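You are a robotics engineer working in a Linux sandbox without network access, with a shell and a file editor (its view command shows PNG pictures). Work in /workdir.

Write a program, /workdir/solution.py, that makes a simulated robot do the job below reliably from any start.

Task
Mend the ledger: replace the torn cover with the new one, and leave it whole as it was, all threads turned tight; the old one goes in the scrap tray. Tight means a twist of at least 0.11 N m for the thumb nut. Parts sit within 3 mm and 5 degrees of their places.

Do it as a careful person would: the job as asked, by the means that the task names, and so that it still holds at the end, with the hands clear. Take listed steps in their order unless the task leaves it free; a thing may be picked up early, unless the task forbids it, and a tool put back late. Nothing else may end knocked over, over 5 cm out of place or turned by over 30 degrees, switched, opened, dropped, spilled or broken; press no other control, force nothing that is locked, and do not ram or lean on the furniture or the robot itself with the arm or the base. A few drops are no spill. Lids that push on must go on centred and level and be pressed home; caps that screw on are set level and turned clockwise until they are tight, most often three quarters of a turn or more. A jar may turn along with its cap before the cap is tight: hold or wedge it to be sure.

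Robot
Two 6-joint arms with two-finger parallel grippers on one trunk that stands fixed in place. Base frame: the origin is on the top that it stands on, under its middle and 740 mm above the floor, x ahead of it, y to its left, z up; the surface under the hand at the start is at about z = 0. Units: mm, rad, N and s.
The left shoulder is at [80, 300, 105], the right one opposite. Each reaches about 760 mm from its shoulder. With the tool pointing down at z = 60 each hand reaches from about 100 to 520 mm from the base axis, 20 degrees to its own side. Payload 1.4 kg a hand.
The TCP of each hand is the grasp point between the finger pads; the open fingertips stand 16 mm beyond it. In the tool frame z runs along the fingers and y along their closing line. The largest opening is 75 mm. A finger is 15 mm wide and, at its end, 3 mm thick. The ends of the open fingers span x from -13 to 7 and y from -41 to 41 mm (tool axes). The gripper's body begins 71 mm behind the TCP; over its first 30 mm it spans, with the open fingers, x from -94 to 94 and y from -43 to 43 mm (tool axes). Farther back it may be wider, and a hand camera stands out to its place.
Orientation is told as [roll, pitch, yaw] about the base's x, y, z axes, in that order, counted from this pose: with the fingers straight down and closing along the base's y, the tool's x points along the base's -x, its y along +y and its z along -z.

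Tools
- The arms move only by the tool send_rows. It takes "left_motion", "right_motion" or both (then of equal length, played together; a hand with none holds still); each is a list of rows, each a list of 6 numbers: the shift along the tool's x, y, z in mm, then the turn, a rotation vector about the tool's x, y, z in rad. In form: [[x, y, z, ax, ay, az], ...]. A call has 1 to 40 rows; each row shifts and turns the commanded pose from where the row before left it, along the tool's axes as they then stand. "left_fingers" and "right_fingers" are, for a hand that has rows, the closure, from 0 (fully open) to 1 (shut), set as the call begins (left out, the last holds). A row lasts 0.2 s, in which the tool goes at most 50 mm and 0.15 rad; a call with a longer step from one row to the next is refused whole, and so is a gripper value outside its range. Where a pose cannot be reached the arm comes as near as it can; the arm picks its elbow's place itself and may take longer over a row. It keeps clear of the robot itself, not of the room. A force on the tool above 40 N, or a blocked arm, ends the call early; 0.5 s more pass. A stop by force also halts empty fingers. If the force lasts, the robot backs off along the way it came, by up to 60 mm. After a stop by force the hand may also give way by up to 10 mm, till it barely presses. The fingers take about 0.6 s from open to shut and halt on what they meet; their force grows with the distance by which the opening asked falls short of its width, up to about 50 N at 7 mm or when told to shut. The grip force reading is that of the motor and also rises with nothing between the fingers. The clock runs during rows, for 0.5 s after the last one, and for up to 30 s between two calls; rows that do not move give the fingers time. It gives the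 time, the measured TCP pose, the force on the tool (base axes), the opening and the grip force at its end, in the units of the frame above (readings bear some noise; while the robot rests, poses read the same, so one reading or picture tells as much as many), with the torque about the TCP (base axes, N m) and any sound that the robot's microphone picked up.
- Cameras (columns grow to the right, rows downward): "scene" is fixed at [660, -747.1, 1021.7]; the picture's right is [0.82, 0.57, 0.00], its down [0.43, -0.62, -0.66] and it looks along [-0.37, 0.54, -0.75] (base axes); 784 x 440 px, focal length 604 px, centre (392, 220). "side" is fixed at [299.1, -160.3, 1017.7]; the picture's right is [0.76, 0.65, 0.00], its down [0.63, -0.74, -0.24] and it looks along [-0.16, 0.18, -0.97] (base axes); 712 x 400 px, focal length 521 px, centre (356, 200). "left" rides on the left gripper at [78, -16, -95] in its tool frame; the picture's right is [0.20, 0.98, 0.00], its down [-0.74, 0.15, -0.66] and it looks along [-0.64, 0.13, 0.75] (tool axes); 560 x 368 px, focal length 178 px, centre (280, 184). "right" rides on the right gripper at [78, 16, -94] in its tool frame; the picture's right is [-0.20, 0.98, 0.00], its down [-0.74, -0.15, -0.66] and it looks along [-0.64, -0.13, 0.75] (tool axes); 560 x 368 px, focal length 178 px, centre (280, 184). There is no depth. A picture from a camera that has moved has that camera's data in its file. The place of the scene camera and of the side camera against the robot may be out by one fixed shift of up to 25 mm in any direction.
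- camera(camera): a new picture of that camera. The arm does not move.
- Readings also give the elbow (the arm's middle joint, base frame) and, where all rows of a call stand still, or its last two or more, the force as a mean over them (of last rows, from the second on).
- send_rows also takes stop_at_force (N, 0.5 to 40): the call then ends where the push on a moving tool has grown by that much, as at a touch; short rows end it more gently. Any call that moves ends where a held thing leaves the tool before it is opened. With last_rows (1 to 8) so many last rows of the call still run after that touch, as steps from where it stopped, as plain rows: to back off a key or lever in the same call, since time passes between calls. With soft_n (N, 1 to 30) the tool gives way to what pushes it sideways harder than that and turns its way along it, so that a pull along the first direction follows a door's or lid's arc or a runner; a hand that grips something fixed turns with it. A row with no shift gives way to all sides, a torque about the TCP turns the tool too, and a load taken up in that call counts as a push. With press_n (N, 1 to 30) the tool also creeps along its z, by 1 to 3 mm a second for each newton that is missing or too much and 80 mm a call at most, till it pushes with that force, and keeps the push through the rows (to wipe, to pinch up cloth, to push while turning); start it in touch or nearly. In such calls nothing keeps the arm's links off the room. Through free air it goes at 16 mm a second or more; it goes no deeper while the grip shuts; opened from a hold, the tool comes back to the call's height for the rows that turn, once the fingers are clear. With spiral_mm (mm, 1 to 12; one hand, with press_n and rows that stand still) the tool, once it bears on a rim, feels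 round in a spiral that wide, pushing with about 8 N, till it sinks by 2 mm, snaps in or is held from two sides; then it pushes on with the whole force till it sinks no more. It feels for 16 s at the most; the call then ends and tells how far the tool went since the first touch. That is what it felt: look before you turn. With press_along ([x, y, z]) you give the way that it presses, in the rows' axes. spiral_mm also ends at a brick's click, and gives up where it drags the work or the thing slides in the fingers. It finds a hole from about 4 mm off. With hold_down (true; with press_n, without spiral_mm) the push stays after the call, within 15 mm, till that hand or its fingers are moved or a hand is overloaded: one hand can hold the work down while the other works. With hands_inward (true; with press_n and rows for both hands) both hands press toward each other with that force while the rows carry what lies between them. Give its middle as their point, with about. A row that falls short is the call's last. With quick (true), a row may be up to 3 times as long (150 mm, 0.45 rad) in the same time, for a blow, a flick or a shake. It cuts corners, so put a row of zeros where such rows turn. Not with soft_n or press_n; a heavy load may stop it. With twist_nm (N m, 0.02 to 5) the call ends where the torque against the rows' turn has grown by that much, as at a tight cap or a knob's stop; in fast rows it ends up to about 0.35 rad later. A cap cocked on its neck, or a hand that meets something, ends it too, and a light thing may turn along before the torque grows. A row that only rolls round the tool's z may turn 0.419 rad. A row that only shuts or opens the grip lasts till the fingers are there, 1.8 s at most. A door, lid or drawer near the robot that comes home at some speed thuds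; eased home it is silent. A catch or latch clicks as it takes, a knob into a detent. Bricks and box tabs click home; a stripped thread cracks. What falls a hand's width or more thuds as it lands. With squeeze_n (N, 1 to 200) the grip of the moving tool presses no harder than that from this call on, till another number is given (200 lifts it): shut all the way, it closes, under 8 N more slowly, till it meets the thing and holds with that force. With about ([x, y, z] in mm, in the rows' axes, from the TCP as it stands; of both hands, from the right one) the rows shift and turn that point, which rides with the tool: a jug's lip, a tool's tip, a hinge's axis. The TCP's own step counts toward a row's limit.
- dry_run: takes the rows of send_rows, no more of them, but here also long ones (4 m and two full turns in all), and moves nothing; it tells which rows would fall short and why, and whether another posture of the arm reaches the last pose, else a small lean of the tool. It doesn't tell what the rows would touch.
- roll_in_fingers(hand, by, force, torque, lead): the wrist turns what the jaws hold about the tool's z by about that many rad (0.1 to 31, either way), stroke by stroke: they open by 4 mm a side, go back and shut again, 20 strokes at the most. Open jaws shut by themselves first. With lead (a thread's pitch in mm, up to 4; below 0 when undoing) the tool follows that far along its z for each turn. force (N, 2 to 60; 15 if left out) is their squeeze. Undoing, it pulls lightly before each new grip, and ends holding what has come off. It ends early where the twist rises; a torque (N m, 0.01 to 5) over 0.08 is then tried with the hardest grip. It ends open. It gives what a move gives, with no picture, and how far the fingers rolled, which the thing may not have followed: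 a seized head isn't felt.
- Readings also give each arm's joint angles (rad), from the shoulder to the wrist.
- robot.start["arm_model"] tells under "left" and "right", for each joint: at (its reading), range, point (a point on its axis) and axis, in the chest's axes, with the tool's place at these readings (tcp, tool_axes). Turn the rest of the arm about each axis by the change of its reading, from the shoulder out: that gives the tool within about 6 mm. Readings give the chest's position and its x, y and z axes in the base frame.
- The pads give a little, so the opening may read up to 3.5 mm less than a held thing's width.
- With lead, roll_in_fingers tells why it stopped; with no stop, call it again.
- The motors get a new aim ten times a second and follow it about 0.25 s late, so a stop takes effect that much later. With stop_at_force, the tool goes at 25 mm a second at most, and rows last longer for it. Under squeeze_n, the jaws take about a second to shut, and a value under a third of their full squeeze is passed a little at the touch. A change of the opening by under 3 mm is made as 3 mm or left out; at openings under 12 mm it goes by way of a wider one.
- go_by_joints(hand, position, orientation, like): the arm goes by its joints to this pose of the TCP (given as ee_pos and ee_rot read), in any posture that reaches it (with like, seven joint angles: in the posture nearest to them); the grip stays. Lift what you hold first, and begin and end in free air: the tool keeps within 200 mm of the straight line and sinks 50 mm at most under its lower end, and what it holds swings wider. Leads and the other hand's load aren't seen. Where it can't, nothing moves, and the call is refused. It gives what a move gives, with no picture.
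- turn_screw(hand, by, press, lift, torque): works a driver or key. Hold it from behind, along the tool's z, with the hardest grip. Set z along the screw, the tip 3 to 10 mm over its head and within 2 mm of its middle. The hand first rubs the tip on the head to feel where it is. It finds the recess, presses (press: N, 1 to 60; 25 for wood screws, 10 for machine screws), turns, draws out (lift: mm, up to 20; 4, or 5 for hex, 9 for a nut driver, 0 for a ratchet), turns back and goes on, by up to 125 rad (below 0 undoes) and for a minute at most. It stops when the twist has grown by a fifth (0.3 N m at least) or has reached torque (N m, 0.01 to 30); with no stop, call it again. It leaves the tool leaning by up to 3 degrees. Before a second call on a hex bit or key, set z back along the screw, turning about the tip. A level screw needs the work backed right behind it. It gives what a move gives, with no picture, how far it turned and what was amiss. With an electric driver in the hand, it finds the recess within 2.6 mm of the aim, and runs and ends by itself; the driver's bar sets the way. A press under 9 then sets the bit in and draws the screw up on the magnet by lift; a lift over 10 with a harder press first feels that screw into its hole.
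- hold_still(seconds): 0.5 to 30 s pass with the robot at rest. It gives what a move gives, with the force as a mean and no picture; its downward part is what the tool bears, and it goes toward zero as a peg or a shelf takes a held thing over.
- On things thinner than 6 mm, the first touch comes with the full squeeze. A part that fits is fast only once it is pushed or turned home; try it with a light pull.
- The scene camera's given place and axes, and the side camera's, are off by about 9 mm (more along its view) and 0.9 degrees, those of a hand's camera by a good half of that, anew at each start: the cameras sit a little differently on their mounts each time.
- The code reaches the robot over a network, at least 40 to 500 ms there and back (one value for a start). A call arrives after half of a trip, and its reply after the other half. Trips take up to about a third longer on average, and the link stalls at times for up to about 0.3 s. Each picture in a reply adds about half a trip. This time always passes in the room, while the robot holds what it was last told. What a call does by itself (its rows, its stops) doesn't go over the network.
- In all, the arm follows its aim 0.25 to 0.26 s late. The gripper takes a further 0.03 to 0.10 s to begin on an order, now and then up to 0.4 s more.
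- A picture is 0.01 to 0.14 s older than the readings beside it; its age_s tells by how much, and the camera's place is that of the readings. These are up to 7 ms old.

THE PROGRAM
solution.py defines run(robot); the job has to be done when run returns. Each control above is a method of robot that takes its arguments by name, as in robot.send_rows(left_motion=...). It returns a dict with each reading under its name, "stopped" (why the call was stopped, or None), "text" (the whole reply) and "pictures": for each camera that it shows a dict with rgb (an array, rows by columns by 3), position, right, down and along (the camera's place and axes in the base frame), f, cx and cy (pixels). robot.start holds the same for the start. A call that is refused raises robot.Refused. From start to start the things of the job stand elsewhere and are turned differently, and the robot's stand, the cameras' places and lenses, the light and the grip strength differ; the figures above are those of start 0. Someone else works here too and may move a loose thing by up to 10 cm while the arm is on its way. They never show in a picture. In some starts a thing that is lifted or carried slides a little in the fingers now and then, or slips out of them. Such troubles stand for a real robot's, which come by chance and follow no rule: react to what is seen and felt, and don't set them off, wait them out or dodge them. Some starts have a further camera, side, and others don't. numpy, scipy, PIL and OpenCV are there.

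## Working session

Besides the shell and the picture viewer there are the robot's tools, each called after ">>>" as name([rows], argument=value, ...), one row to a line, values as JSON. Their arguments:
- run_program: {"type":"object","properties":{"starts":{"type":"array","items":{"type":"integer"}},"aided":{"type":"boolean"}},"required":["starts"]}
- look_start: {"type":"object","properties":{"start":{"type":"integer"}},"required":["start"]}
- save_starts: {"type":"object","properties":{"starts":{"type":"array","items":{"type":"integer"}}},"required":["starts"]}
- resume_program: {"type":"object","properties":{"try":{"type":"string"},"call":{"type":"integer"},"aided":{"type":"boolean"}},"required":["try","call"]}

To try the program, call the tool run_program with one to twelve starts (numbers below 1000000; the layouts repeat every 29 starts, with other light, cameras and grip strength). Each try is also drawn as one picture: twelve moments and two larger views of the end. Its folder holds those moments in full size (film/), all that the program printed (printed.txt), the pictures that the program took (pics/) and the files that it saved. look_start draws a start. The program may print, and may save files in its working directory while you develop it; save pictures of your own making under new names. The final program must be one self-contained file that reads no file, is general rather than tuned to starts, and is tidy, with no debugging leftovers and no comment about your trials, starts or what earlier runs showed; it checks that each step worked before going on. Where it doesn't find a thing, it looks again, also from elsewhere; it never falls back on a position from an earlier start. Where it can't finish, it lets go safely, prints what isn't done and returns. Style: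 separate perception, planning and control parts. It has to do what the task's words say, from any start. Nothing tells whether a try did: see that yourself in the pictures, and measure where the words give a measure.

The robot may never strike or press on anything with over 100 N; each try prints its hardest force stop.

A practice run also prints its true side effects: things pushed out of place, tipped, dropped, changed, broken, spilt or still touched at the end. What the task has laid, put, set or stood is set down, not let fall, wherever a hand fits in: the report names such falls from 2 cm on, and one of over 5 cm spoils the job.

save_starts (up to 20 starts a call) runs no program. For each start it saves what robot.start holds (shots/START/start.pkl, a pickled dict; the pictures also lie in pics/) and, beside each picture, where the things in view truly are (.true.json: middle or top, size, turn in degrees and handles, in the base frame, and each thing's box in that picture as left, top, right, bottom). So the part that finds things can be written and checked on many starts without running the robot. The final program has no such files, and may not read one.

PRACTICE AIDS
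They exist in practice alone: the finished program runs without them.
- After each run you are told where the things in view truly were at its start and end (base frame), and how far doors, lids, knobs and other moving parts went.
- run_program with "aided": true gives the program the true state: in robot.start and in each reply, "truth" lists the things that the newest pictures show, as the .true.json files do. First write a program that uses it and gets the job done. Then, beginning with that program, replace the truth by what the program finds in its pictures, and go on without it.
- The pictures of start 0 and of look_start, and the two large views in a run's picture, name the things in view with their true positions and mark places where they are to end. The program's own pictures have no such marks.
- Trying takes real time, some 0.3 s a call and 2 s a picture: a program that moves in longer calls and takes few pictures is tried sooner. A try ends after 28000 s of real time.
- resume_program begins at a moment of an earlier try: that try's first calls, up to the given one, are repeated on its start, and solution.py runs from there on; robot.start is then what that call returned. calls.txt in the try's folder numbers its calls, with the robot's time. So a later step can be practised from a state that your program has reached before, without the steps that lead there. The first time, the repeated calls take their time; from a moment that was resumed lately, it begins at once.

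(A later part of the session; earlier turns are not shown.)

```bash
cd /workdir; wc -l src/*.py; ls runs | tail -20; cat runs/019_start0/trace.txt | cut -c1-220 | tail -150
```

```text
  104 src/a_geometry.py
   87 src/b_kinematics.py
  205 src/c_things.py
  207 src/d_edges.py
   98 src/e_search.py
  118 src/f_calibration.py
  190 src/g_world.py
  276 src/h_planning.py
  294 src/i_control.py
  453 src/j_task.py
 2032 total
006_start4
007_start4
008_start4
009_start4
010_start4
011_start4
012_start4
013_start4
013_start5
014_start4
015_start4
016_start4
017_start4
018_start4
019_start0
019_start1
019_start2
019_start3
019_start5
019_start6
344 sight l scrap tray False  35/0.71 
346 sight l scrap tray False  29/0.48 16/0.21 15/0.27 12/0.17 19/0.30 13/0.20 26/0.45 15/0.26 13/0.18 13/0.25 
348 sight l scrap tray False  9/0.90 70/0.46 70/0.45 70/0.46 71/0.47 70/0.45 71/0.46 73/0.48 71/0.47 68/0.44 
350 sight l scrap tray False  6/0.86 
353 sight r scrap tray False  0/0.00 
353 !! trouble the right hand has no clear way to [  28. -388.  105.]
353 !! trouble the right hand has no clear way to [  81. -226.   95.]
355 sight r scrap tray False  0/0.00 15/0.21 14/0.20 11/0.15 10/0.20 5/0.17 3/0.11 3/0.12 5/0.21 6/0.27 
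359 sight l scrap tray False  9/1.00 62/0.41 55/0.35 63/0.40 59/0.39 55/0.35 59/0.38 55/0.35 57/0.37 61/0.39 
361 sight l scrap tray False  0/0.00 
363 sight l scrap tray False  18/0.82 
365 sight l scrap tray True (308.5 297.2 0.0 y90.8 t0.0) 29/0.97 <305 295 0 y90 t0>
365 == bring_cover t=1027 torn cover
365 plan ('left', '-90', '(308.5 293.2 4.0 y90.8 t0.0)', True) 0.0s
365 == close_in t=1027 left torn cover 46
366   send l {'opening': 46} (292.4 323.7 81.0 y-0.5 t12.8) lag [-0.6 1.2 0.5 | -0.3 0.3 0.2] F [1.54 0.86 0.34] M [ 0.    0.02 -0.04] w 46.4 
368 sight l torn cover True (319.7 296.4 4.2 y93.4 t1.0) 17/0.25 160/0.92 46/0.51 62/0.60 43/0.42 <311 294 4 y93 t0>
368 !! trouble the torn cover is not where it was
368 == clear_hands t=1033
369   send l {'opening': 46.4} (293.0 322.6 63.7 y-0.4 t12.4) lag [-0.9 -0.2 -1.2 | -0.4 -0.3 0.2] F [0.04 0.31 0.48] M [ 0.01  0.01 -0.03] w 46.4 
370 STEP scrap_torn_cover at call 370
370 == find t=1037 torn cover
372 sight l torn cover True (319.6 297.0 4.3 y93.3 t1.7) 150/0.99 <311 294 4 y93 t0>
372 == scrap_torn_cover t=1040
372 == find t=1040 scrap tray
374 sight l scrap tray False  93/0.78 35/0.28 22/0.24 36/0.39 36/0.29 20/0.23 38/0.42 20/0.20 17/0.20 37/0.40 93/0.78 93/0.78 93/0.78 93/0.78 93/0.78 93/0.78 93/0.78 93/0.78 93/0.78 
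376 sight l scrap tray False  68/0.60 68/0.60 69/0.61 69/0.61 76/0.64 76/0.64 76/0.64 76/0.64 76/0.64 76/0.64 
380 sight l scrap tray False  39/0.61 39/0.61 39/0.61 39/0.61 39/0.61 39/0.61 50/0.78 50/0.78 50/0.78 50/0.78 
382 sight l scrap tray False  54/0.50 47/0.46 47/0.46 47/0.46 47/0.46 47/0.46 47/0.46 47/0.46 47/0.46 46/0.45 
384 sight l scrap tray False  10/0.83 72/0.46 72/0.46 72/0.46 69/0.45 69/0.45 71/0.46 73/0.47 72/0.46 71/0.46 
386 sight l scrap tray False  5/1.00 
389 sight r scrap tray False  0/0.00 
389 !! trouble the right hand has no clear way to [  28. -388.  105.]
389 !! trouble the right hand has no clear way to [  81. -226.   95.]
391 sight r scrap tray False  0/0.00 4/0.12 13/0.18 5/0.14 6/0.20 6/0.20 12/0.32 8/0.33 9/0.19 6/0.24 
395 sight l scrap tray False  11/1.00 68/0.43 64/0.41 64/0.41 65/0.41 64/0.41 62/0.41 64/0.40 64/0.41 67/0.44 
397 sight l scrap tray False  4/1.00 
399 sight l scrap tray False  12/0.63 
401 sight l scrap tray True (299.9 297.5 0.0 y90.4 t0.0) 34/0.81 37/0.31 47/0.42 49/0.44 41/0.36 30/0.27 51/0.46 41/0.36 36/0.32 49/0.44 <305 295 0 y90 t0>
401 == bring_cover t=1121 torn cover
401 plan ('left', '-90', '(299.9 293.5 4.0 y90.4 t0.0)', True) 0.0s
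401 == close_in t=1121 left torn cover 46
402   send l {'opening': 46} (317.3 368.2 79.8 y2.9 t1.7) lag [-1.7 0.6 1.9 | 0.1 0.4 0.5] F [1.82 1.22 0.58] M [ 0.04  0.   -0.03] w 46.4 
404 sight l torn cover True (320.9 296.5 3.9 y93.3 t0.9) 110/0.94 <311 294 4 y93 t0>
406 sight l torn cover True (320.7 296.3 4.1 y93.3 t0.5) 128/0.95 <311 294 4 y93 t0>
410   settled [-0.4 -0.3 -0.2 | -0.2 -0.2 -0.1]
412   send l {'stop_at_force': 4} (319.5 365.7 25.0 y3.4 t0.9) lag [-1.2 -1.8 -0.6 | 0.1 0.1 0.4] F [1.  0.5 0.4] M [ 0.01  0.02 -0.04] w 46.4 
413   send l {'opening': 0} (319.3 365.9 24.8 y3.4 t0.8) lag [-1.1 -1.4 -0.6 | -0.0 0.1 0.4] F [1.02 0.12 0.93] M [ 0.03  0.02 -0.01] w 25.3 
413 == carry t=1141 left
415 held torn cover [-0.1 -0.2 -0.1 | -0.0 -0.0 0.1] <312 295 36 y93 t0>
416   settled [-0.2 0.2 0.2 | -0.3 0.0 0.1]
418 held torn cover [0.0 -0.0 -0.0 | -0.1 0.0 0.1] <273 252 40 y90 t1>
418 sight l scrap tray False  38/0.90 25/0.33 18/0.23 22/0.26 28/0.29 27/0.31 23/0.26 28/0.29 29/0.30 21/0.22 
418 !! trouble the scrap tray is not where it was
418 == clear_hands t=1149
418 == put_aside t=1149 left
418 !! trouble there is no room for the torn cover
419   send l {'stop_at_force': 6} (283.9 322.7 49.1 y0.1 t1.0) lag [-0.9 -0.5 0.0 | 0.6 0.2 0.1] F [-0.5 -0.2 -0.9] M [0.02 0.   0.  ] w 25.3 STOP row 13 (left hand): the force on the tool changed by as much as 
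420   send l {'opening': 42} (284.0 322.9 49.0 y0.0 t1.1) lag [-1.0 -0.7 0.1 | 0.2 0.2 0.4] F [0.58 0.5  0.17] M [-0.02  0.01 -0.01] w 42.3 
421 STEP scrap_torn_cover at call 421
421 == find t=1157 torn cover
421   reset [-1.1 -0.2 2.6 | 0.4 0.5 -0.0]
424 sight l torn cover False  50/0.38 41/0.21 29/0.23 31/0.24 40/0.28 
426 sight l torn cover False  56/0.28 59/0.35 56/0.35 
430 sight l torn cover True (281.7 254.0 31.5 y90.9 t12.9) 115/0.77 34/0.24 30/0.19 44/0.43 30/0.21 <273 252 4 y91 t12>
430 == scrap_torn_cover t=1174
430 == find t=1174 scrap tray
432 sight l scrap tray False  57/0.69 36/0.28 16/0.17 34/0.37 21/0.21 18/0.21 36/0.38 19/0.20 17/0.20 34/0.37 57/0.69 57/0.69 57/0.69 57/0.69 57/0.69 57/0.69 57/0.69 57/0.69 57/0.69 
434 sight l scrap tray False  59/0.67 61/0.68 61/0.68 59/0.67 61/0.68 61/0.68 61/0.68 61/0.68 61/0.68 61/0.68 33/0.43 33/0.43 41/0.44 31/0.41 32/0.44 33/0.43 30/0.41 31/0.42 33/0.47 
438 sight l scrap tray False  10/0.77 77/0.50 75/0.49 76/0.49 76/0.49 76/0.49 70/0.45 54/0.34 61/0.38 68/0.44 
440 sight l scrap tray False  4/1.00 
442 sight l scrap tray False  58/0.71 58/0.71 58/0.71 58/0.71 58/0.71 58/0.71 58/0.71 58/0.71 58/0.71 58/0.71 25/0.19 28/0.24 46/0.44 27/0.21 41/0.36 44/0.42 23/0.18 43/0.40 31/0.30 
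444 sight l scrap tray False  57/0.66 57/0.66 57/0.66 57/0.66 57/0.66 48/0.53 48/0.53 48/0.53 48/0.53 48/0.53 37/0.37 39/0.40 37/0.38 39/0.39 37/0.38 36/0.37 37/0.38 37/0.38 38/0.38 
446 sight l scrap tray False  34/0.71 37/0.54 31/0.65 31/0.65 38/0.56 31/0.65 31/0.65 37/0.54 31/0.65 30/0.62 
448 sight l scrap tray False  17/0.31 15/0.23 8/0.12 18/0.32 2/0.03 5/0.09 2/0.03 20/0.31 20/0.31 18/0.32 
451 sight l scrap tray False  65/0.76 67/0.77 67/0.77 65/0.76 67/0.77 67/0.77 65/0.76 67/0.77 66/0.77 65/0.76 32/0.24 31/0.26 42/0.41 25/0.19 36/0.31 40/0.39 25/0.19 32/0.31 41/0.40 
453 sight l scrap tray False  54/0.63 54/0.63 54/0.63 54/0.63 54/0.63 54/0.63 54/0.63 45/0.49 45/0.49 46/0.51 38/0.40 39/0.40 39/0.41 38/0.40 37/0.38 39/0.40 38/0.40 38/0.39 29/0.34 
456 sight r scrap tray False  22/0.39 
458 sight r scrap tray False  0/0.00 
462 sight l scrap tray False  10/0.83 66/0.43 66/0.43 69/0.45 70/0.45 66/0.43 62/0.40 52/0.33 70/0.45 61/0.39 
464 sight l scrap tray False  13/0.87 
466 sight l scrap tray True (313.5 296.8 0.0 y90.4 t0.0) 74/0.84 46/0.30 28/0.25 27/0.29 47/0.31 16/0.15 42/0.44 47/0.31 16/0.16 40/0.42 75/0.84 75/0.84 75/0.84 75/0.84 75/0.84 75/0.84 75/0.84 75/0.84 74/0.84 <305 295 0 
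468 sight l scrap tray False  60/0.71 42/0.33 29/0.26 38/0.41 16/0.16 16/0.19 37/0.40 17/0.17 20/0.23 38/0.41 61/0.72 60/0.71 60/0.71 60/0.71 60/0.71 60/0.71 60/0.71 60/0.71 60/0.71 
470 sight l scrap tray False  58/0.67 58/0.67 58/0.67 56/0.64 59/0.66 59/0.66 59/0.66 59/0.66 59/0.66 59/0.66 35/0.39 25/0.26 25/0.27 24/0.32 24/0.33 24/0.32 32/0.42 21/0.28 28/0.39 
470 == bring_cover t=1282 torn cover
470 plan ('left', '-90', '(313.6 292.8 4.0 y90.4 t0.0)', True) 0.0s
470 == close_in t=1282 left torn cover 46
471   send l {'opening': 46} (283.5 327.3 84.3 y0.2 t12.3) lag [-0.0 0.3 -2.2 | -0.3 -0.5 -0.2] F [-0.11 -0.3   0.1 ] M [-0.02  0.01  0.04] w 46.2 
473 sight l torn cover True (281.7 252.9 31.7 y91.0 t12.5) 116/0.85 28/0.21 29/0.23 37/0.29 8/0.20 <273 252 4 y91 t12>
475 sight l torn cover True (281.5 252.8 31.9 y90.8 t12.5) 93/0.85 29/0.21 27/0.30 7/0.10 14/0.16 <273 252 4 y91 t12>
477   settled [-0.2 -0.5 0.0 | -0.1 -0.1 0.2]
479   send l {'opening': 0} (282.4 323.0 39.1 y-0.6 t12.6) lag [0.4 -1.4 -3.8 | 0.4 -0.2 0.2] F [-0.54 -0.39  2.24] M [-0.06 -0.05  0.04] w 25.3 
479 == carry t=1300 left
481 held torn cover [-1.7 -0.2 -0.4 | -0.4 -0.5 0.1] <274 251 38 y90 t1>
481   settled [-1.4 -0.0 -1.4 | -0.6 -0.3 0.3]
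483 held torn cover [-0.0 -0.0 -0.0 | -0.0 -0.0 -0.0] <283 252 36 y90 t1>
483 sight l scrap tray False  38/0.90 16/0.27 28/0.36 26/0.35 28/0.44 28/0.36 27/0.36 23/0.36 26/0.31 17/0.22 
483 !! trouble the scrap tray is not where it was
483 == clear_hands t=1306
483 == put_aside t=1306 left
483 !! trouble there is no room for the torn cover
484   send l {'stop_at_force': 6} (293.4 322.5 47.5 y0.1 t0.9) lag [-0.7 -0.4 0.2 | 0.4 -0.1 0.1] F [-0.7  0.6 -0.7] M [-0.05 -0.04  0.01] w 25.3 STOP row 11 (left hand): the force on the tool changed by as much as 
485   send l {'opening': 42} (292.9 322.9 47.3 y0.1 t0.9) lag [-0.2 0.6 0.4 | 0.2 -0.0 0.1] F [-0.71 -0.26 -0.21] M [-0.04  0.   -0.01] w 42.3 
486 STEP scrap_torn_cover at call 486
486 == find t=1314 torn cover
486   reset [-0.3 -0.3 2.7 | -0.0 0.3 0.1]
489 sight l torn cover False  51/0.37 42/0.22 42/0.27 38/0.25 43/0.31 
491 sight l torn cover False  16/0.09 64/0.29 48/0.37 
495 sight l torn cover True (294.1 253.4 30.9 y90.9 t12.8) 118/0.82 28/0.29 31/0.23 37/0.38 30/0.22 <285 252 4 y91 t12>
495 == scrap_torn_cover t=1330
495 == find t=1330 scrap tray
497 sight l scrap tray False  52/0.68 37/0.29 17/0.18 39/0.43 24/0.26 16/0.18 36/0.40 19/0.19 23/0.26 39/0.43 52/0.68 52/0.68 52/0.68 52/0.68 52/0.68 52/0.68 21/0.26 24/0.29 27/0.33 
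499 sight l scrap tray False  57/0.64 55/0.63 55/0.63 55/0.63 57/0.64 57/0.64 57/0.64 57/0.64 57/0.64 57/0.64 34/0.39 35/0.37 33/0.36 35/0.40 22/0.30 29/0.39 30/0.41 30/0.42 26/0.37 
503 sight l scrap tray False  55/0.71 55/0.71 55/0.71 55/0.71 55/0.71 55/0.71 55/0.71 55/0.71 55/0.71 55/0.71 27/0.21 28/0.23 42/0.40 28/0.22 27/0.22 42/0.40 31/0.25 24/0.22 43/0.41 
505 sight l scrap tray False  60/0.68 60/0.68 60/0.68 60/0.68 45/0.49 45/0.49 45/0.49 45/0.49 45/0.49 45/0.49 39/0.41 37/0.39 39/0.41 39/0.40 39/0.40 38/0.40 37/0.39 38/0.40 36/0.38 
507 sight l scrap tray False  19/0.79 56/0.36 68/0.44 57/0.37 57/0.42 61/0.39 60/0.38 58/0.42 58/0.42 51/0.33 
509 sight l scrap tray False  7/0.88 
511 sight l scrap tray False  31/0.67 38/0.57 29/0.62 29/0.62 38/0.57 29/0.62 27/0.57 38/0.57 27/0.57 27/0.57 
513 sight l scrap tray False  16/0.29 17/0.26 21/0.35 21/0.35 15/0.23 24/0.40 24/0.40 16/0.25 21/0.31 21/0.36 
516 sight l scrap tray False  57/0.70 57/0.70 57/0.70 57/0.70 57/0.70 57/0.70 57/0.70 57/0.70 57/0.70 57/0.70 29/0.22 26/0.22 46/0.44 25/0.19 24/0.20 47/0.45 23/0.18 30/0.29 47/0.46 
518 sight l scrap tray False  53/0.63 53/0.62 53/0.63 53/0.63 53/0.63 53/0.63 53/0.62 49/0.54 49/0.54 49/0.54 38/0.40 39/0.41 38/0.40 38/0.40 38/0.40 38/0.40 22/0.37 28/0.47 29/0.48 
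520    text the right forearm leant on something, up to 6 N
521 sight r scrap tray False  24/0.55 
523 sight r scrap tray False  0/0.00 
527 sight l scrap tray False  11/0.92 67/0.43 70/0.45 58/0.38 69/0.45 66/0.43 65/0.43 51/0.32 67/0.43 66/0.43 
529 sight l scrap tray False  15/0.94 
531 sight l scrap tray True (312.9 296.7 0.0 y90.3 t0.0) 69/0.82 44/0.29 33/0.26 32/0.34 42/0.28 23/0.23 34/0.36 35/0.23 17/0.17 32/0.34 69/0.82 69/0.82 69/0.82 69/0.82 69/0.82 69/0.82 69/0.82 69/0.82 68/0.82 <305 295 0 
533 sight l scrap tray False  55/0.68 37/0.29 17/0.19 35/0.38 16/0.15 20/0.23 34/0.37 23/0.23 18/0.20 39/0.43 56/0.69 56/0.69 55/0.68 57/0.70 57/0.70 55/0.68 56/0.69 55/0.68 55/0.68 
535 sight l scrap tray False  58/0.66 58/0.66 56/0.64 57/0.66 58/0.66 58/0.66 58/0.66 58/0.66 58/0.66 58/0.66 36/0.41 33/0.43 30/0.31 24/0.34 23/0.32 30/0.42 31/0.42 29/0.40 30/0.41 
535 == bring_cover t=1439 torn cover
535 plan ('left', '-90', '(313.0 292.7 4.0 y90.3 t0.0)', True) 0.0s
535 == close_in t=1439 left torn cover 46
536   send l {'opening': 46} (295.2 326.7 81.5 y0.7 t12.5) lag [0.0 0.9 0.4 | -0.1 -0.1 -0.8] F [-0.99 -0.07 -0.44] M [0.01 0.03 0.02] w 46.4 
538 sight l torn cover True (293.9 252.3 30.7 y91.0 t12.2) 112/0.84 56/0.34 35/0.35 11/0.14 16/0.16 <285 252 4 y91 t12>
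540 sight l torn cover True (294.1 252.3 30.5 y90.9 t12.0) 99/0.86 50/0.34 27/0.34 13/0.17 11/0.13 <285 252 4 y91 t12>
544   settled [0.9 -0.1 1.3 | -0.0 0.2 0.0]
546   send l {'opening': 0} (294.7 323.8 38.8 y-0.2 t11.9) lag [-0.2 0.4 0.2 | 0.3 -0.1 -0.4] F [ 1.37 -0.07  0.37] M [0.06 0.09 0.  ] w 25.3 
546 == carry t=1459 left
548 held torn cover [-0.7 0.1 0.4 | -0.2 0.2 0.1] <286 251 39 y91 t0>
548   settled [-0.3 1.0 -0.0 | 0.1 -0.1 -0.5]
550 held torn cover [0.0 0.1 0.1 | 0.1 -0.1 -0.0] <285 251 36 y91 t1>
550 sight l scrap tray False  36/0.86 30/0.44 28/0.35 25/0.31 31/0.45 28/0.35 21/0.28 19/0.30 22/0.29 19/0.24 
550 !! trouble the scrap tray is not where it was
550 == finish t=1464
550 == clear_hands t=1464
550 == put_aside t=1464 left
550 !! trouble there is no room for the torn cover
551   send l {'stop_at_force': 6} (293.5 322.3 48.5 y0.9 t0.3) lag [-0.4 -0.1 -0.2 | 0.4 -0.2 -0.4] F [-0.4  0.3 -0.3] M [ 0.   -0.01  0.04] w 25.3 STOP row 10 (left hand): the force on the tool changed by as much as 
552   send l {'opening': 42} (293.3 322.8 48.5 y0.9 t0.3) lag [-0.3 -0.0 -0.2 | 0.1 -0.1 -0.4] F [ 0.07  0.24 -0.02] M [ 0.   -0.06 -0.01] w 42.3 
553   reset [2.1 -0.4 2.9 | 0.1 0.3 -0.2]
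```

```bash
cd /workdir; cat src/a_geometry.py src/b_kinematics.py src/c_things.py
```

```text
import copy
import itertools
from collections import Counter
from dataclasses import dataclass
from functools import cached_property

import cv2
import numpy as np
from scipy import ndimage
from scipy.optimize import least_squares
from scipy.spatial.transform import Rotation


# =====================================================================================
# Geometry. Poses are 4 x 4 matrices, lengths are in mm, angles in rad.
# =====================================================================================

POINT_DOWN = np.diag([-1.0, 1.0, -1.0, 1.0])


def rotation(vector):
    return cv2.Rodrigues(np.asarray(vector, float))[0]


def rotation_vector(matrix):
    return Rotation.from_matrix(matrix[:3, :3]).as_rotvec()


def make_pose(position=(0, 0, 0), turn=(0, 0, 0)):
    pose = np.eye(4)
    pose[:3, :3] = rotation(turn)
    pose[:3, 3] = position
    return pose


def shift(x=0.0, y=0.0, z=0.0):
    return make_pose((x, y, z))


def flat_pose(x, y, z, yaw):
    return make_pose((x, y, z), (0, 0, yaw))


def down_pose(position, yaw):
    """A tool pose with the fingers straight down; at yaw 0 they close along the base's y."""
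    return make_pose(position, (0, 0, yaw)) @ POINT_DOWN


def inverse(pose):
    out = np.eye(4)
    out[:3, :3] = pose[:3, :3].T
    out[:3, 3] = -pose[:3, :3].T @ pose[:3, 3]
    return out


def apply(pose, points):
    return np.asarray(points, float) @ pose[:3, :3].T + pose[:3, 3]


def twist_of(pose):
    """The six numbers (shift, rotation vector) that make_pose turns into this pose."""
    return np.r_[pose[:3, 3], rotation_vector(pose)]


def flattened(pose, z):
    return flat_pose(pose[0, 3], pose[1, 3], z, yaw_of(pose))


def distance(first, second):
    return float(np.linalg.norm(first[:3, 3] - second[:3, 3]))


def yaw_of(pose):
    return float(np.arctan2(pose[1, 0], pose[0, 0]))


def tool_yaw(pose):
    return float(np.arctan2(-pose[1, 0], -pose[0, 0]))


def tilt_of(pose):
    return float(np.arccos(min(1.0, abs(pose[2, 2]))))


def wrap(angle):
    return (angle + np.pi) % (2 * np.pi) - np.pi


def heading(angle):
    return np.array([np.cos(angle), np.sin(angle), 0.0])


def blend(first, second, share):
    """The pose that lies this share of the way from the first to the second."""
    step = twist_of(inverse(first) @ second) * share
    return first @ make_pose(step[:3], step[3:])


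def adjoint(pose):
    """Carries a small twist from the pose's own axes into those that the pose is given in."""
    out = np.zeros((6, 6))
    out[:3, :3] = out[3:, 3:] = pose[:3, :3]
    out[:3, 3:] = np.cross(pose[:3, 3], pose[:3, :3].T).T
    return out


# =====================================================================================
# Kinematics
# =====================================================================================

class Chain:
    """The six joints of one arm as the robot describes them."""

    JOINTS = [0, 1, 3, 4, 5, 6]

    def __init__(self, start, side):
        model = start["arm_model"][side]
        chest = np.array(start["chest position"], float)
        self.zero = np.array(model["at"])[self.JOINTS]
        self.limits = np.array(model["range"])[self.JOINTS]
        self.points = np.array(model["point"])[self.JOINTS] + chest
        axes = np.array(model["axis"])[self.JOINTS]
        self.axes = axes / np.linalg.norm(axes, axis=1, keepdims=True)
        turn = Rotation.from_matrix(np.array(model["tool_axes"]).T).as_rotvec()
        self.tool = make_pose(np.array(model["tcp"]) + chest, turn)
        self.foot = self.points[0] * [1, 1, 0]

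    def links(self, angles):
        """The tool's pose, each joint's axis and a point on each axis."""
        turn, offset = np.eye(3), np.zeros(3)
        axes, points = np.empty((6, 3)), np.empty((6, 3))
        for i, change in enumerate(angles - self.zero):
            axes[i] = turn @ self.axes[i]
            points[i] = turn @ self.points[i] + offset
            turn = turn @ rotation(self.axes[i] * change)
            offset = points[i] - turn @ self.points[i]
        pose = np.eye(4)
        pose[:3, :3], pose[:3, 3] = turn, offset
        return pose @ self.tool, axes, points

    def forward(self, angles):
        return self.links(angles)[0]

    def first_guess(self, pose):
        """Joint angles that turn the arm, in its starting posture, toward this pose."""
        foot_to_wrist = apply(pose, WRIST_IN_TOOL) - self.foot
        now = apply(self.tool, WRIST_IN_TOOL) - self.foot
        swing = wrap(np.arctan2(foot_to_wrist[1], foot_to_wrist[0]) - np.arctan2(now[1], now[0]))
        roll = wrap(tool_yaw(pose) - tool_yaw(self.tool) - swing)
        guess = self.zero.copy()
        guess[0] += swing * self.axes[0, 2]
        guess[5] = wrap(guess[5] + roll * np.sign(self.axes[5, 2]))
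        return guess

    def solve(self, pose, guess=None):
        """Joint angles for a tool pose, or None. The joints' limits are not looked at."""
        angles = self.first_guess(pose) if guess is None else np.array(guess, float)
        for _ in range(20):
            now, axes, points = self.links(angles)
            turn = cv2.Rodrigues(pose[:3, :3] @ now[:3, :3].T)[0].ravel()
            error = np.r_[(pose[:3, 3] - now[:3, 3]) / 300, turn]
            if np.abs(error).max() < 3e-5:
                return angles
            jacobian = np.r_[np.cross(axes, now[:3, 3] - points).T / 300, axes.T]
            step = np.linalg.solve(jacobian.T @ jacobian + 1e-5 * np.eye(6), jacobian.T @ error)
            angles += step * min(1.0, 0.5 / np.abs(step).max())
        return None

    def margin(self, angles):
        """How far the joint nearest to a limit is from it."""
        return float(min((angles - self.limits[:, 0]).min(), (self.limits[:, 1] - angles).min()))

    def weight_torques(self, angles):
        """Roughly what the arm's own weight asks of each joint, in N m."""
        pose, axes, points = self.links(angles)
        masses = ((1.2, (points[1] + points[2]) / 2, 2), (1.0, (points[2] + points[3]) / 2, 3),
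                  (0.5, points[4], 4), (0.4, points[5], 5), (0.7, apply(pose, (-44, 0, -110)), 6))
        torques = np.zeros(6)
        for mass, centre, carriers in masses:
            lever = (centre - points[:carriers]) / 1000
            torques[:carriers] += 9.81 * mass * (axes[:carriers, 1] * lever[:, 0]
                                                 - axes[:carriers, 0] * lever[:, 1])
        return torques


WRIST_IN_TOOL = np.array([-44.0, 0.0, -165.0])


def read_pose(reply, side):
    turn = Rotation.from_euler("xyz", reply[side + "_ee_rot"]).as_rotvec()
    return make_pose(reply[side + "_ee_pos"], turn) @ POINT_DOWN


# =====================================================================================
# What the things look like. Each has its origin under its middle. A cover and the ledger
# have x toward the spine.
# =====================================================================================

BOOK_HALF = np.array([82.5, 112.5])     # the ledger's and the covers'
BOARD_HEIGHT = 3.0
BAR_EDGE, BAR_HEIGHT = 56.0, 12.0       # the stiff bar along a cover's spine
BAR_MIDDLE = (BAR_EDGE + BOOK_HALF[0]) / 2
POSTS = np.array([[69.3, 70.0, 0.0], [69.3, -70.0, 0.0]])
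PAGES_HEIGHT, POST_HEIGHT = 27.0, 46.0
HOLE_RADIUS = 3.6
NUT_RADIUS, NUT_HEIGHT = 12.0, 13.0
NUT_SEAT = PAGES_HEIGHT + BAR_HEIGHT    # the height of a tight nut's underside
NUT_FREE = POST_HEIGHT - 1              # that of a nut at the top of its thread
THREAD_LEAD = 1 / (2 * np.pi)           # mm a rad
TRAY_HALF, TRAY_HEIGHT, TRAY_FLOOR = np.array([102.5, 132.5]), 28.0, 4.0
FINGER_REACH = 16.0                     # from the TCP to the fingertips
FULL_OPENING = 75.0

GREEN, BLUE, SLATE = np.array([[85, 110, 80], [60, 85, 140], [70, 75, 105]], float)
BROWN, UMBER, BRASS = np.array([[125, 85, 58], [105, 72, 60], [215, 170, 80]], float)
PAPER, GREY, RED = np.array([[215, 205, 180], [150, 148, 145], [190, 110, 100]], float)

# Each tint's chroma, and how far a pixel may differ: in hue, or, for the greys, in chroma.
TINTS = {"green": ((-0.13, -0.22), 0.5), "blue": ((-0.25, 0.43), 0.35), "brown": ((0.34, -0.36), 0.3),
         "brass": ((0.24, -0.68), 0.22), "grey": ((0.04, -0.05), 0.09), "white": ((0.03, -0.07), 0.12)}


@dataclass(eq=False)
class Thing:
    """A thing of the job: how it is told in a picture, its solid parts, and where it is."""
    name: str
    outline: "Outline"
    tint: str                   # the colour of its face
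    half: np.ndarray            # half the size of its face
    face: float                 # the height of its face
    solids: list                # boxes, each as its lowest and highest corner
    least_edges: int            # a sighting has to match so many
    level: float = 0.0          # the height of what it lies on
    pose: np.ndarray = None     # None while it is not found, is covered or is in a hand
    landmark: int = None
    on_ledger: bool = False     # a cover that sits on the posts
    astray: bool = False        # it has fallen, and may lie at any height and slant

    def corners(self):
        return np.vstack([box_corners(*solid) for solid in self.solids])

    def underside(self):
        counts = np.ceil(self.half / 8).astype(int) + 1
        return np.array([(x, y, 0) for x in np.linspace(-1, 1, counts[0]) * self.half[0]
                         for y in np.linspace(-1, 1, counts[1]) * self.half[1]])


def make_cover(torn):
    name, tint = ("torn cover", "brown") if torn else ("new cover", "blue")
    cover = Thing(name, None, tint, BOOK_HALF, BOARD_HEIGHT, [], 40)
    dress_cover(cover)
    return cover


def dress_cover(cover, nut_heights=None):
    """Gives the cover the looks that it has by itself, or on the posts with nuts at these heights."""
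    x, y = BOOK_HALF
    cover.on_ledger = nut_heights is not None
    cover.outline = cover_outline(cover.tint == "brown", cover.on_ledger)
    cover.solids = [((-x, -y, 0), (x, y, BOARD_HEIGHT)), ((BAR_EDGE, -y, 0), (x, y, BAR_HEIGHT))]
    for index, post in enumerate(POSTS):
        if not cover.on_ledger:
            cover.outline.ring(post + (0, 0, BAR_HEIGHT), HOLE_RADIUS, -SLATE, count=10)
        elif nut_heights[index] is None:
            cover.solids.append((post - (4, 4, 0), post + (4, 4, POST_HEIGHT - PAGES_HEIGHT)))
        else:
            r, top = NUT_RADIUS, nut_heights[index] + NUT_HEIGHT - PAGES_HEIGHT
            cover.solids.append((post - (r, r, 0), post + (r, r, top)))
            draw_nut(cover.outline, post + (0, 0, top - NUT_HEIGHT), 16)
            cover.outline.blocks.append((post - (r - 1, r - 1, 0), post + (r - 1, r - 1, top - 1)))


def make_ledger():
    x, y = BOOK_HALF
    posts = [(post - (4, 4, 0), post + (4, 4, POST_HEIGHT)) for post in POSTS]
    return Thing("ledger", ledger_outline(), "white", BOOK_HALF - 3, PAGES_HEIGHT,
                 [((-x, -y, 0), (x, y, PAGES_HEIGHT))] + posts, 20)


def make_nut():
    r = NUT_RADIUS
    return Thing("thumb nut", nut_outline(), "brass", np.array([r - 2, r - 2]), NUT_HEIGHT,
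                 [((-r, -r, 0), (r, r, NUT_HEIGHT))], 10)


def make_tray():
    (x, y), wall, z = TRAY_HALF, 4.0, TRAY_HEIGHT
    solids = [((-x, -y, 0), (x, y, TRAY_FLOOR)), ((-x, -y, 0), (wall - x, y, z)),
              ((x - wall, -y, 0), (x, y, z)), ((-x, -y, 0), (x, wall - y, z)),
              ((-x, y - wall, 0), (x, y, z))]
    return Thing("scrap tray", tray_outline(), "grey", TRAY_HALF, z / 2, solids, 30)


def box_corners(low, high):
    return np.array(list(itertools.product(*zip(low, high))), float)


def cover_outline(torn, on_ledger):
    """A cover's gilt border, its label, its rim and its bar, and the pages under a torn corner."""
    face, bar = (BROWN, UMBER) if torn else (BLUE, SLATE)
    (x, y), z, top = BOOK_HALF, BOARD_HEIGHT, BAR_HEIGHT
    outline = Outline()
    fore, back, side, shaded = -74.0, 47.5, 103.2, 0.75 * GREEN
    border = dict(contrast=BRASS - face, ridge=True)
    outline.line((fore, -18 if torn else 3 - side, z), (fore, side - 3, z), (1, 0, 0), **border)
    outline.line((back, 3 - side, z), (back, side - 3, z), (-1, 0, 0), **border)
    outline.line((fore + 3, side, z), (back - 3, side, z), (0, -1, 0), **border)
    outline.line((-6 if torn else fore + 3, -side, z), (back - 3, -side, z), (0, 1, 0), **border)
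    for way, label_end in ((1, -55.25), (-1, 28.75)):
        outline.line((-53, 9.4 * way, z), (27, 9.4 * way, z), (0, -way, 0), PAPER - face)
        outline.line((label_end, -7, z), (label_end, 7, z), (way, 0, 0), PAPER - face, step=4)
        far_side = dict(inward=(0, -way, 0), facing=(0, -way, 0))
        corner = -8.0 if torn and way < 0 else 2 - x
        outline.line((corner, y * way, z), (BAR_EDGE - 2, y * way, z), contrast=face - shaded, **far_side)
        outline.line((BAR_EDGE + 3, y * way, top), (x - 3, y * way, top), contrast=bar - shaded,
                     **far_side)
    outline.line((-x, -16 if torn else 2 - y, z), (-x, y - 2, z), (1, 0, 0), face - shaded, facing=(1, 0, 0))
    if torn and on_ledger:
        outline.line((-x, 2 - y, z), (-x, -24, z), (1, 0, 0), PAPER - GREEN, facing=(1, 0, 0))
        outline.line((2 - x, -y, z), (-16, -y, z), (0, 1, 0), PAPER - GREEN, facing=(0, 1, 0))
    outline.line((x, 2 - y, top), (x, y - 2, top), (-1, 0, 0), bar - shaded, facing=(-1, 0, 0))
    outline.line((BAR_EDGE, 2 - y, top), (BAR_EDGE, y - 2, top), (1, 0, 0), bar, facing=(-1, 0, 0))
    outline.blocks.append(((BAR_EDGE, -y, 0), (x, y, top)))
    return outline


def ledger_outline():
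    """The ledger without its front cover: the top page and the posts."""
    fore, back, side, z = -79.9, 81.3, 108.8, PAGES_HEIGHT
    outline = Outline()
    for way, x in ((1, fore), (-1, back)):
        outline.line((x, 2 - side, z), (x, side - 2, z), (way, 0, 0), PAPER - GREEN)
        outline.line((fore + 2, side * way, z), (back - 2, side * way, z), (0, -way, 0), PAPER - GREEN)
    for post in POSTS:
        outline.flanks(post + (0, 0, z + 2), 15, 2.65, BRASS * 0.8 - PAPER, count=5)
        outline.ring(post + (0, 0, POST_HEIGHT - 1), 2.65, BRASS * 0.8 - PAPER, half=-1)
    return outline


def nut_outline():
    outline = Outline()
    draw_nut(outline, np.zeros(3), 24)
    return outline


def draw_nut(outline, foot, count):
    """The rim of a nut's top: brighter than its own side, and more golden than anything behind it."""
    for half, contrast in ((1, BRASS - GREEN), (-1, (1, 0.1, -1))):
        outline.ring(foot + (0, 0, NUT_HEIGHT - 0.7), NUT_RADIUS - 0.1, contrast, count, half)


def tray_outline():
    """The outer and the inner edge of the tray's rim, and the foot of its walls inside."""
    outline = Outline()
    for inset, z, contrast in ((0.3, 27.5, GREY - GREEN), (3.2, 27.5, -GREY), (6.0, 7.0, GREY)):
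        x, y = TRAY_HALF - inset
        for way in (1, -1):
            for start, end, inward in (((x * way, 12 - y, z), (x * way, y - 12, z), (-way, 0, 0)),
                                       ((12 - x, y * way, z), (x - 12, y * way, z), (0, -way, 0))):
                outline.line(start, end, inward, contrast, step=12, facing=inward if inset > 1 else (0, 0, 1))
    return outline


def fingers_outline(side):
    """The open fingers as the hand's own camera sees them, in the tool's axes."""
    z = np.array([11.55, 3.55, -4.45, -12.45, -24.45, -38.45])
    front = np.array([5.9, 6.1, 6.4, 6.9, 8.0, 8.7])
    nearer = ([-12.1, -19.15, -23.45, -27.6, -33.9, -41.5], [41.15, 42.45, 43.7, 44.75, 48.6, 53.85])
    farther = ([-10.7, -17.75, -23.55, -29.15, -37.7, -47.8], [40.95, 42.2, 43.3, 44.2, 47.75, 52.75])
    dark = dict(contrast=(-1, -1, -1), facing=(1, 0, -1))
    outline = Outline()
    for way, (rear, outer) in zip((-1, 1) if side == "left" else (1, -1), (nearer, farther)):
        inner_edge = np.c_[rear, np.full(6, 38.5 * way), z]
        outer_edge = np.c_[front, np.multiply(outer, way), z]
        for edge, inward in ((inner_edge, (1, way, 0)), (outer_edge, (-1, -way, 0))):
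            for start, end in zip(edge, edge[1:]):
                outline.line(start, end, inward, step=np.linalg.norm(end - start) / 3, **dark)
        outline.add((6.85, 39.3 * way, 13.55), (0, 1.5, 0), (0, 0, -1), **dark)
    return outline


def hand_bodies(opening):
    """Convex bodies that cover the fingers and the gripper, in the tool's axes."""
    sections = (((8, 16), (-13, 16), 3.5), ((8, -12), (-31, -12), 7.5), ((11, -40), (-50, -40), 18),
                ((15, -68), (-66, -68), 33))
    bodies = [box_corners((-94, -47, -120), (24, 47, -62))]
    for way, pair in itertools.product((1, -1), zip(sections, sections[1:])):
        bodies.append(np.array([(x, way * (opening / 2 + y), z) for front, rear, thick in pair
                                for (x, z), y in ((front, 0), (front, thick), (rear, 0))]))
    return bodies


def hand_points(opening):
    """The points of the fingers and of the gripper's body that may meet something below."""
    body = list(itertools.product(np.linspace(-94, 94, 9), (-43, 0, 43), [-68]))
    return np.vstack(hand_bodies(opening)[1:] + [body])
```

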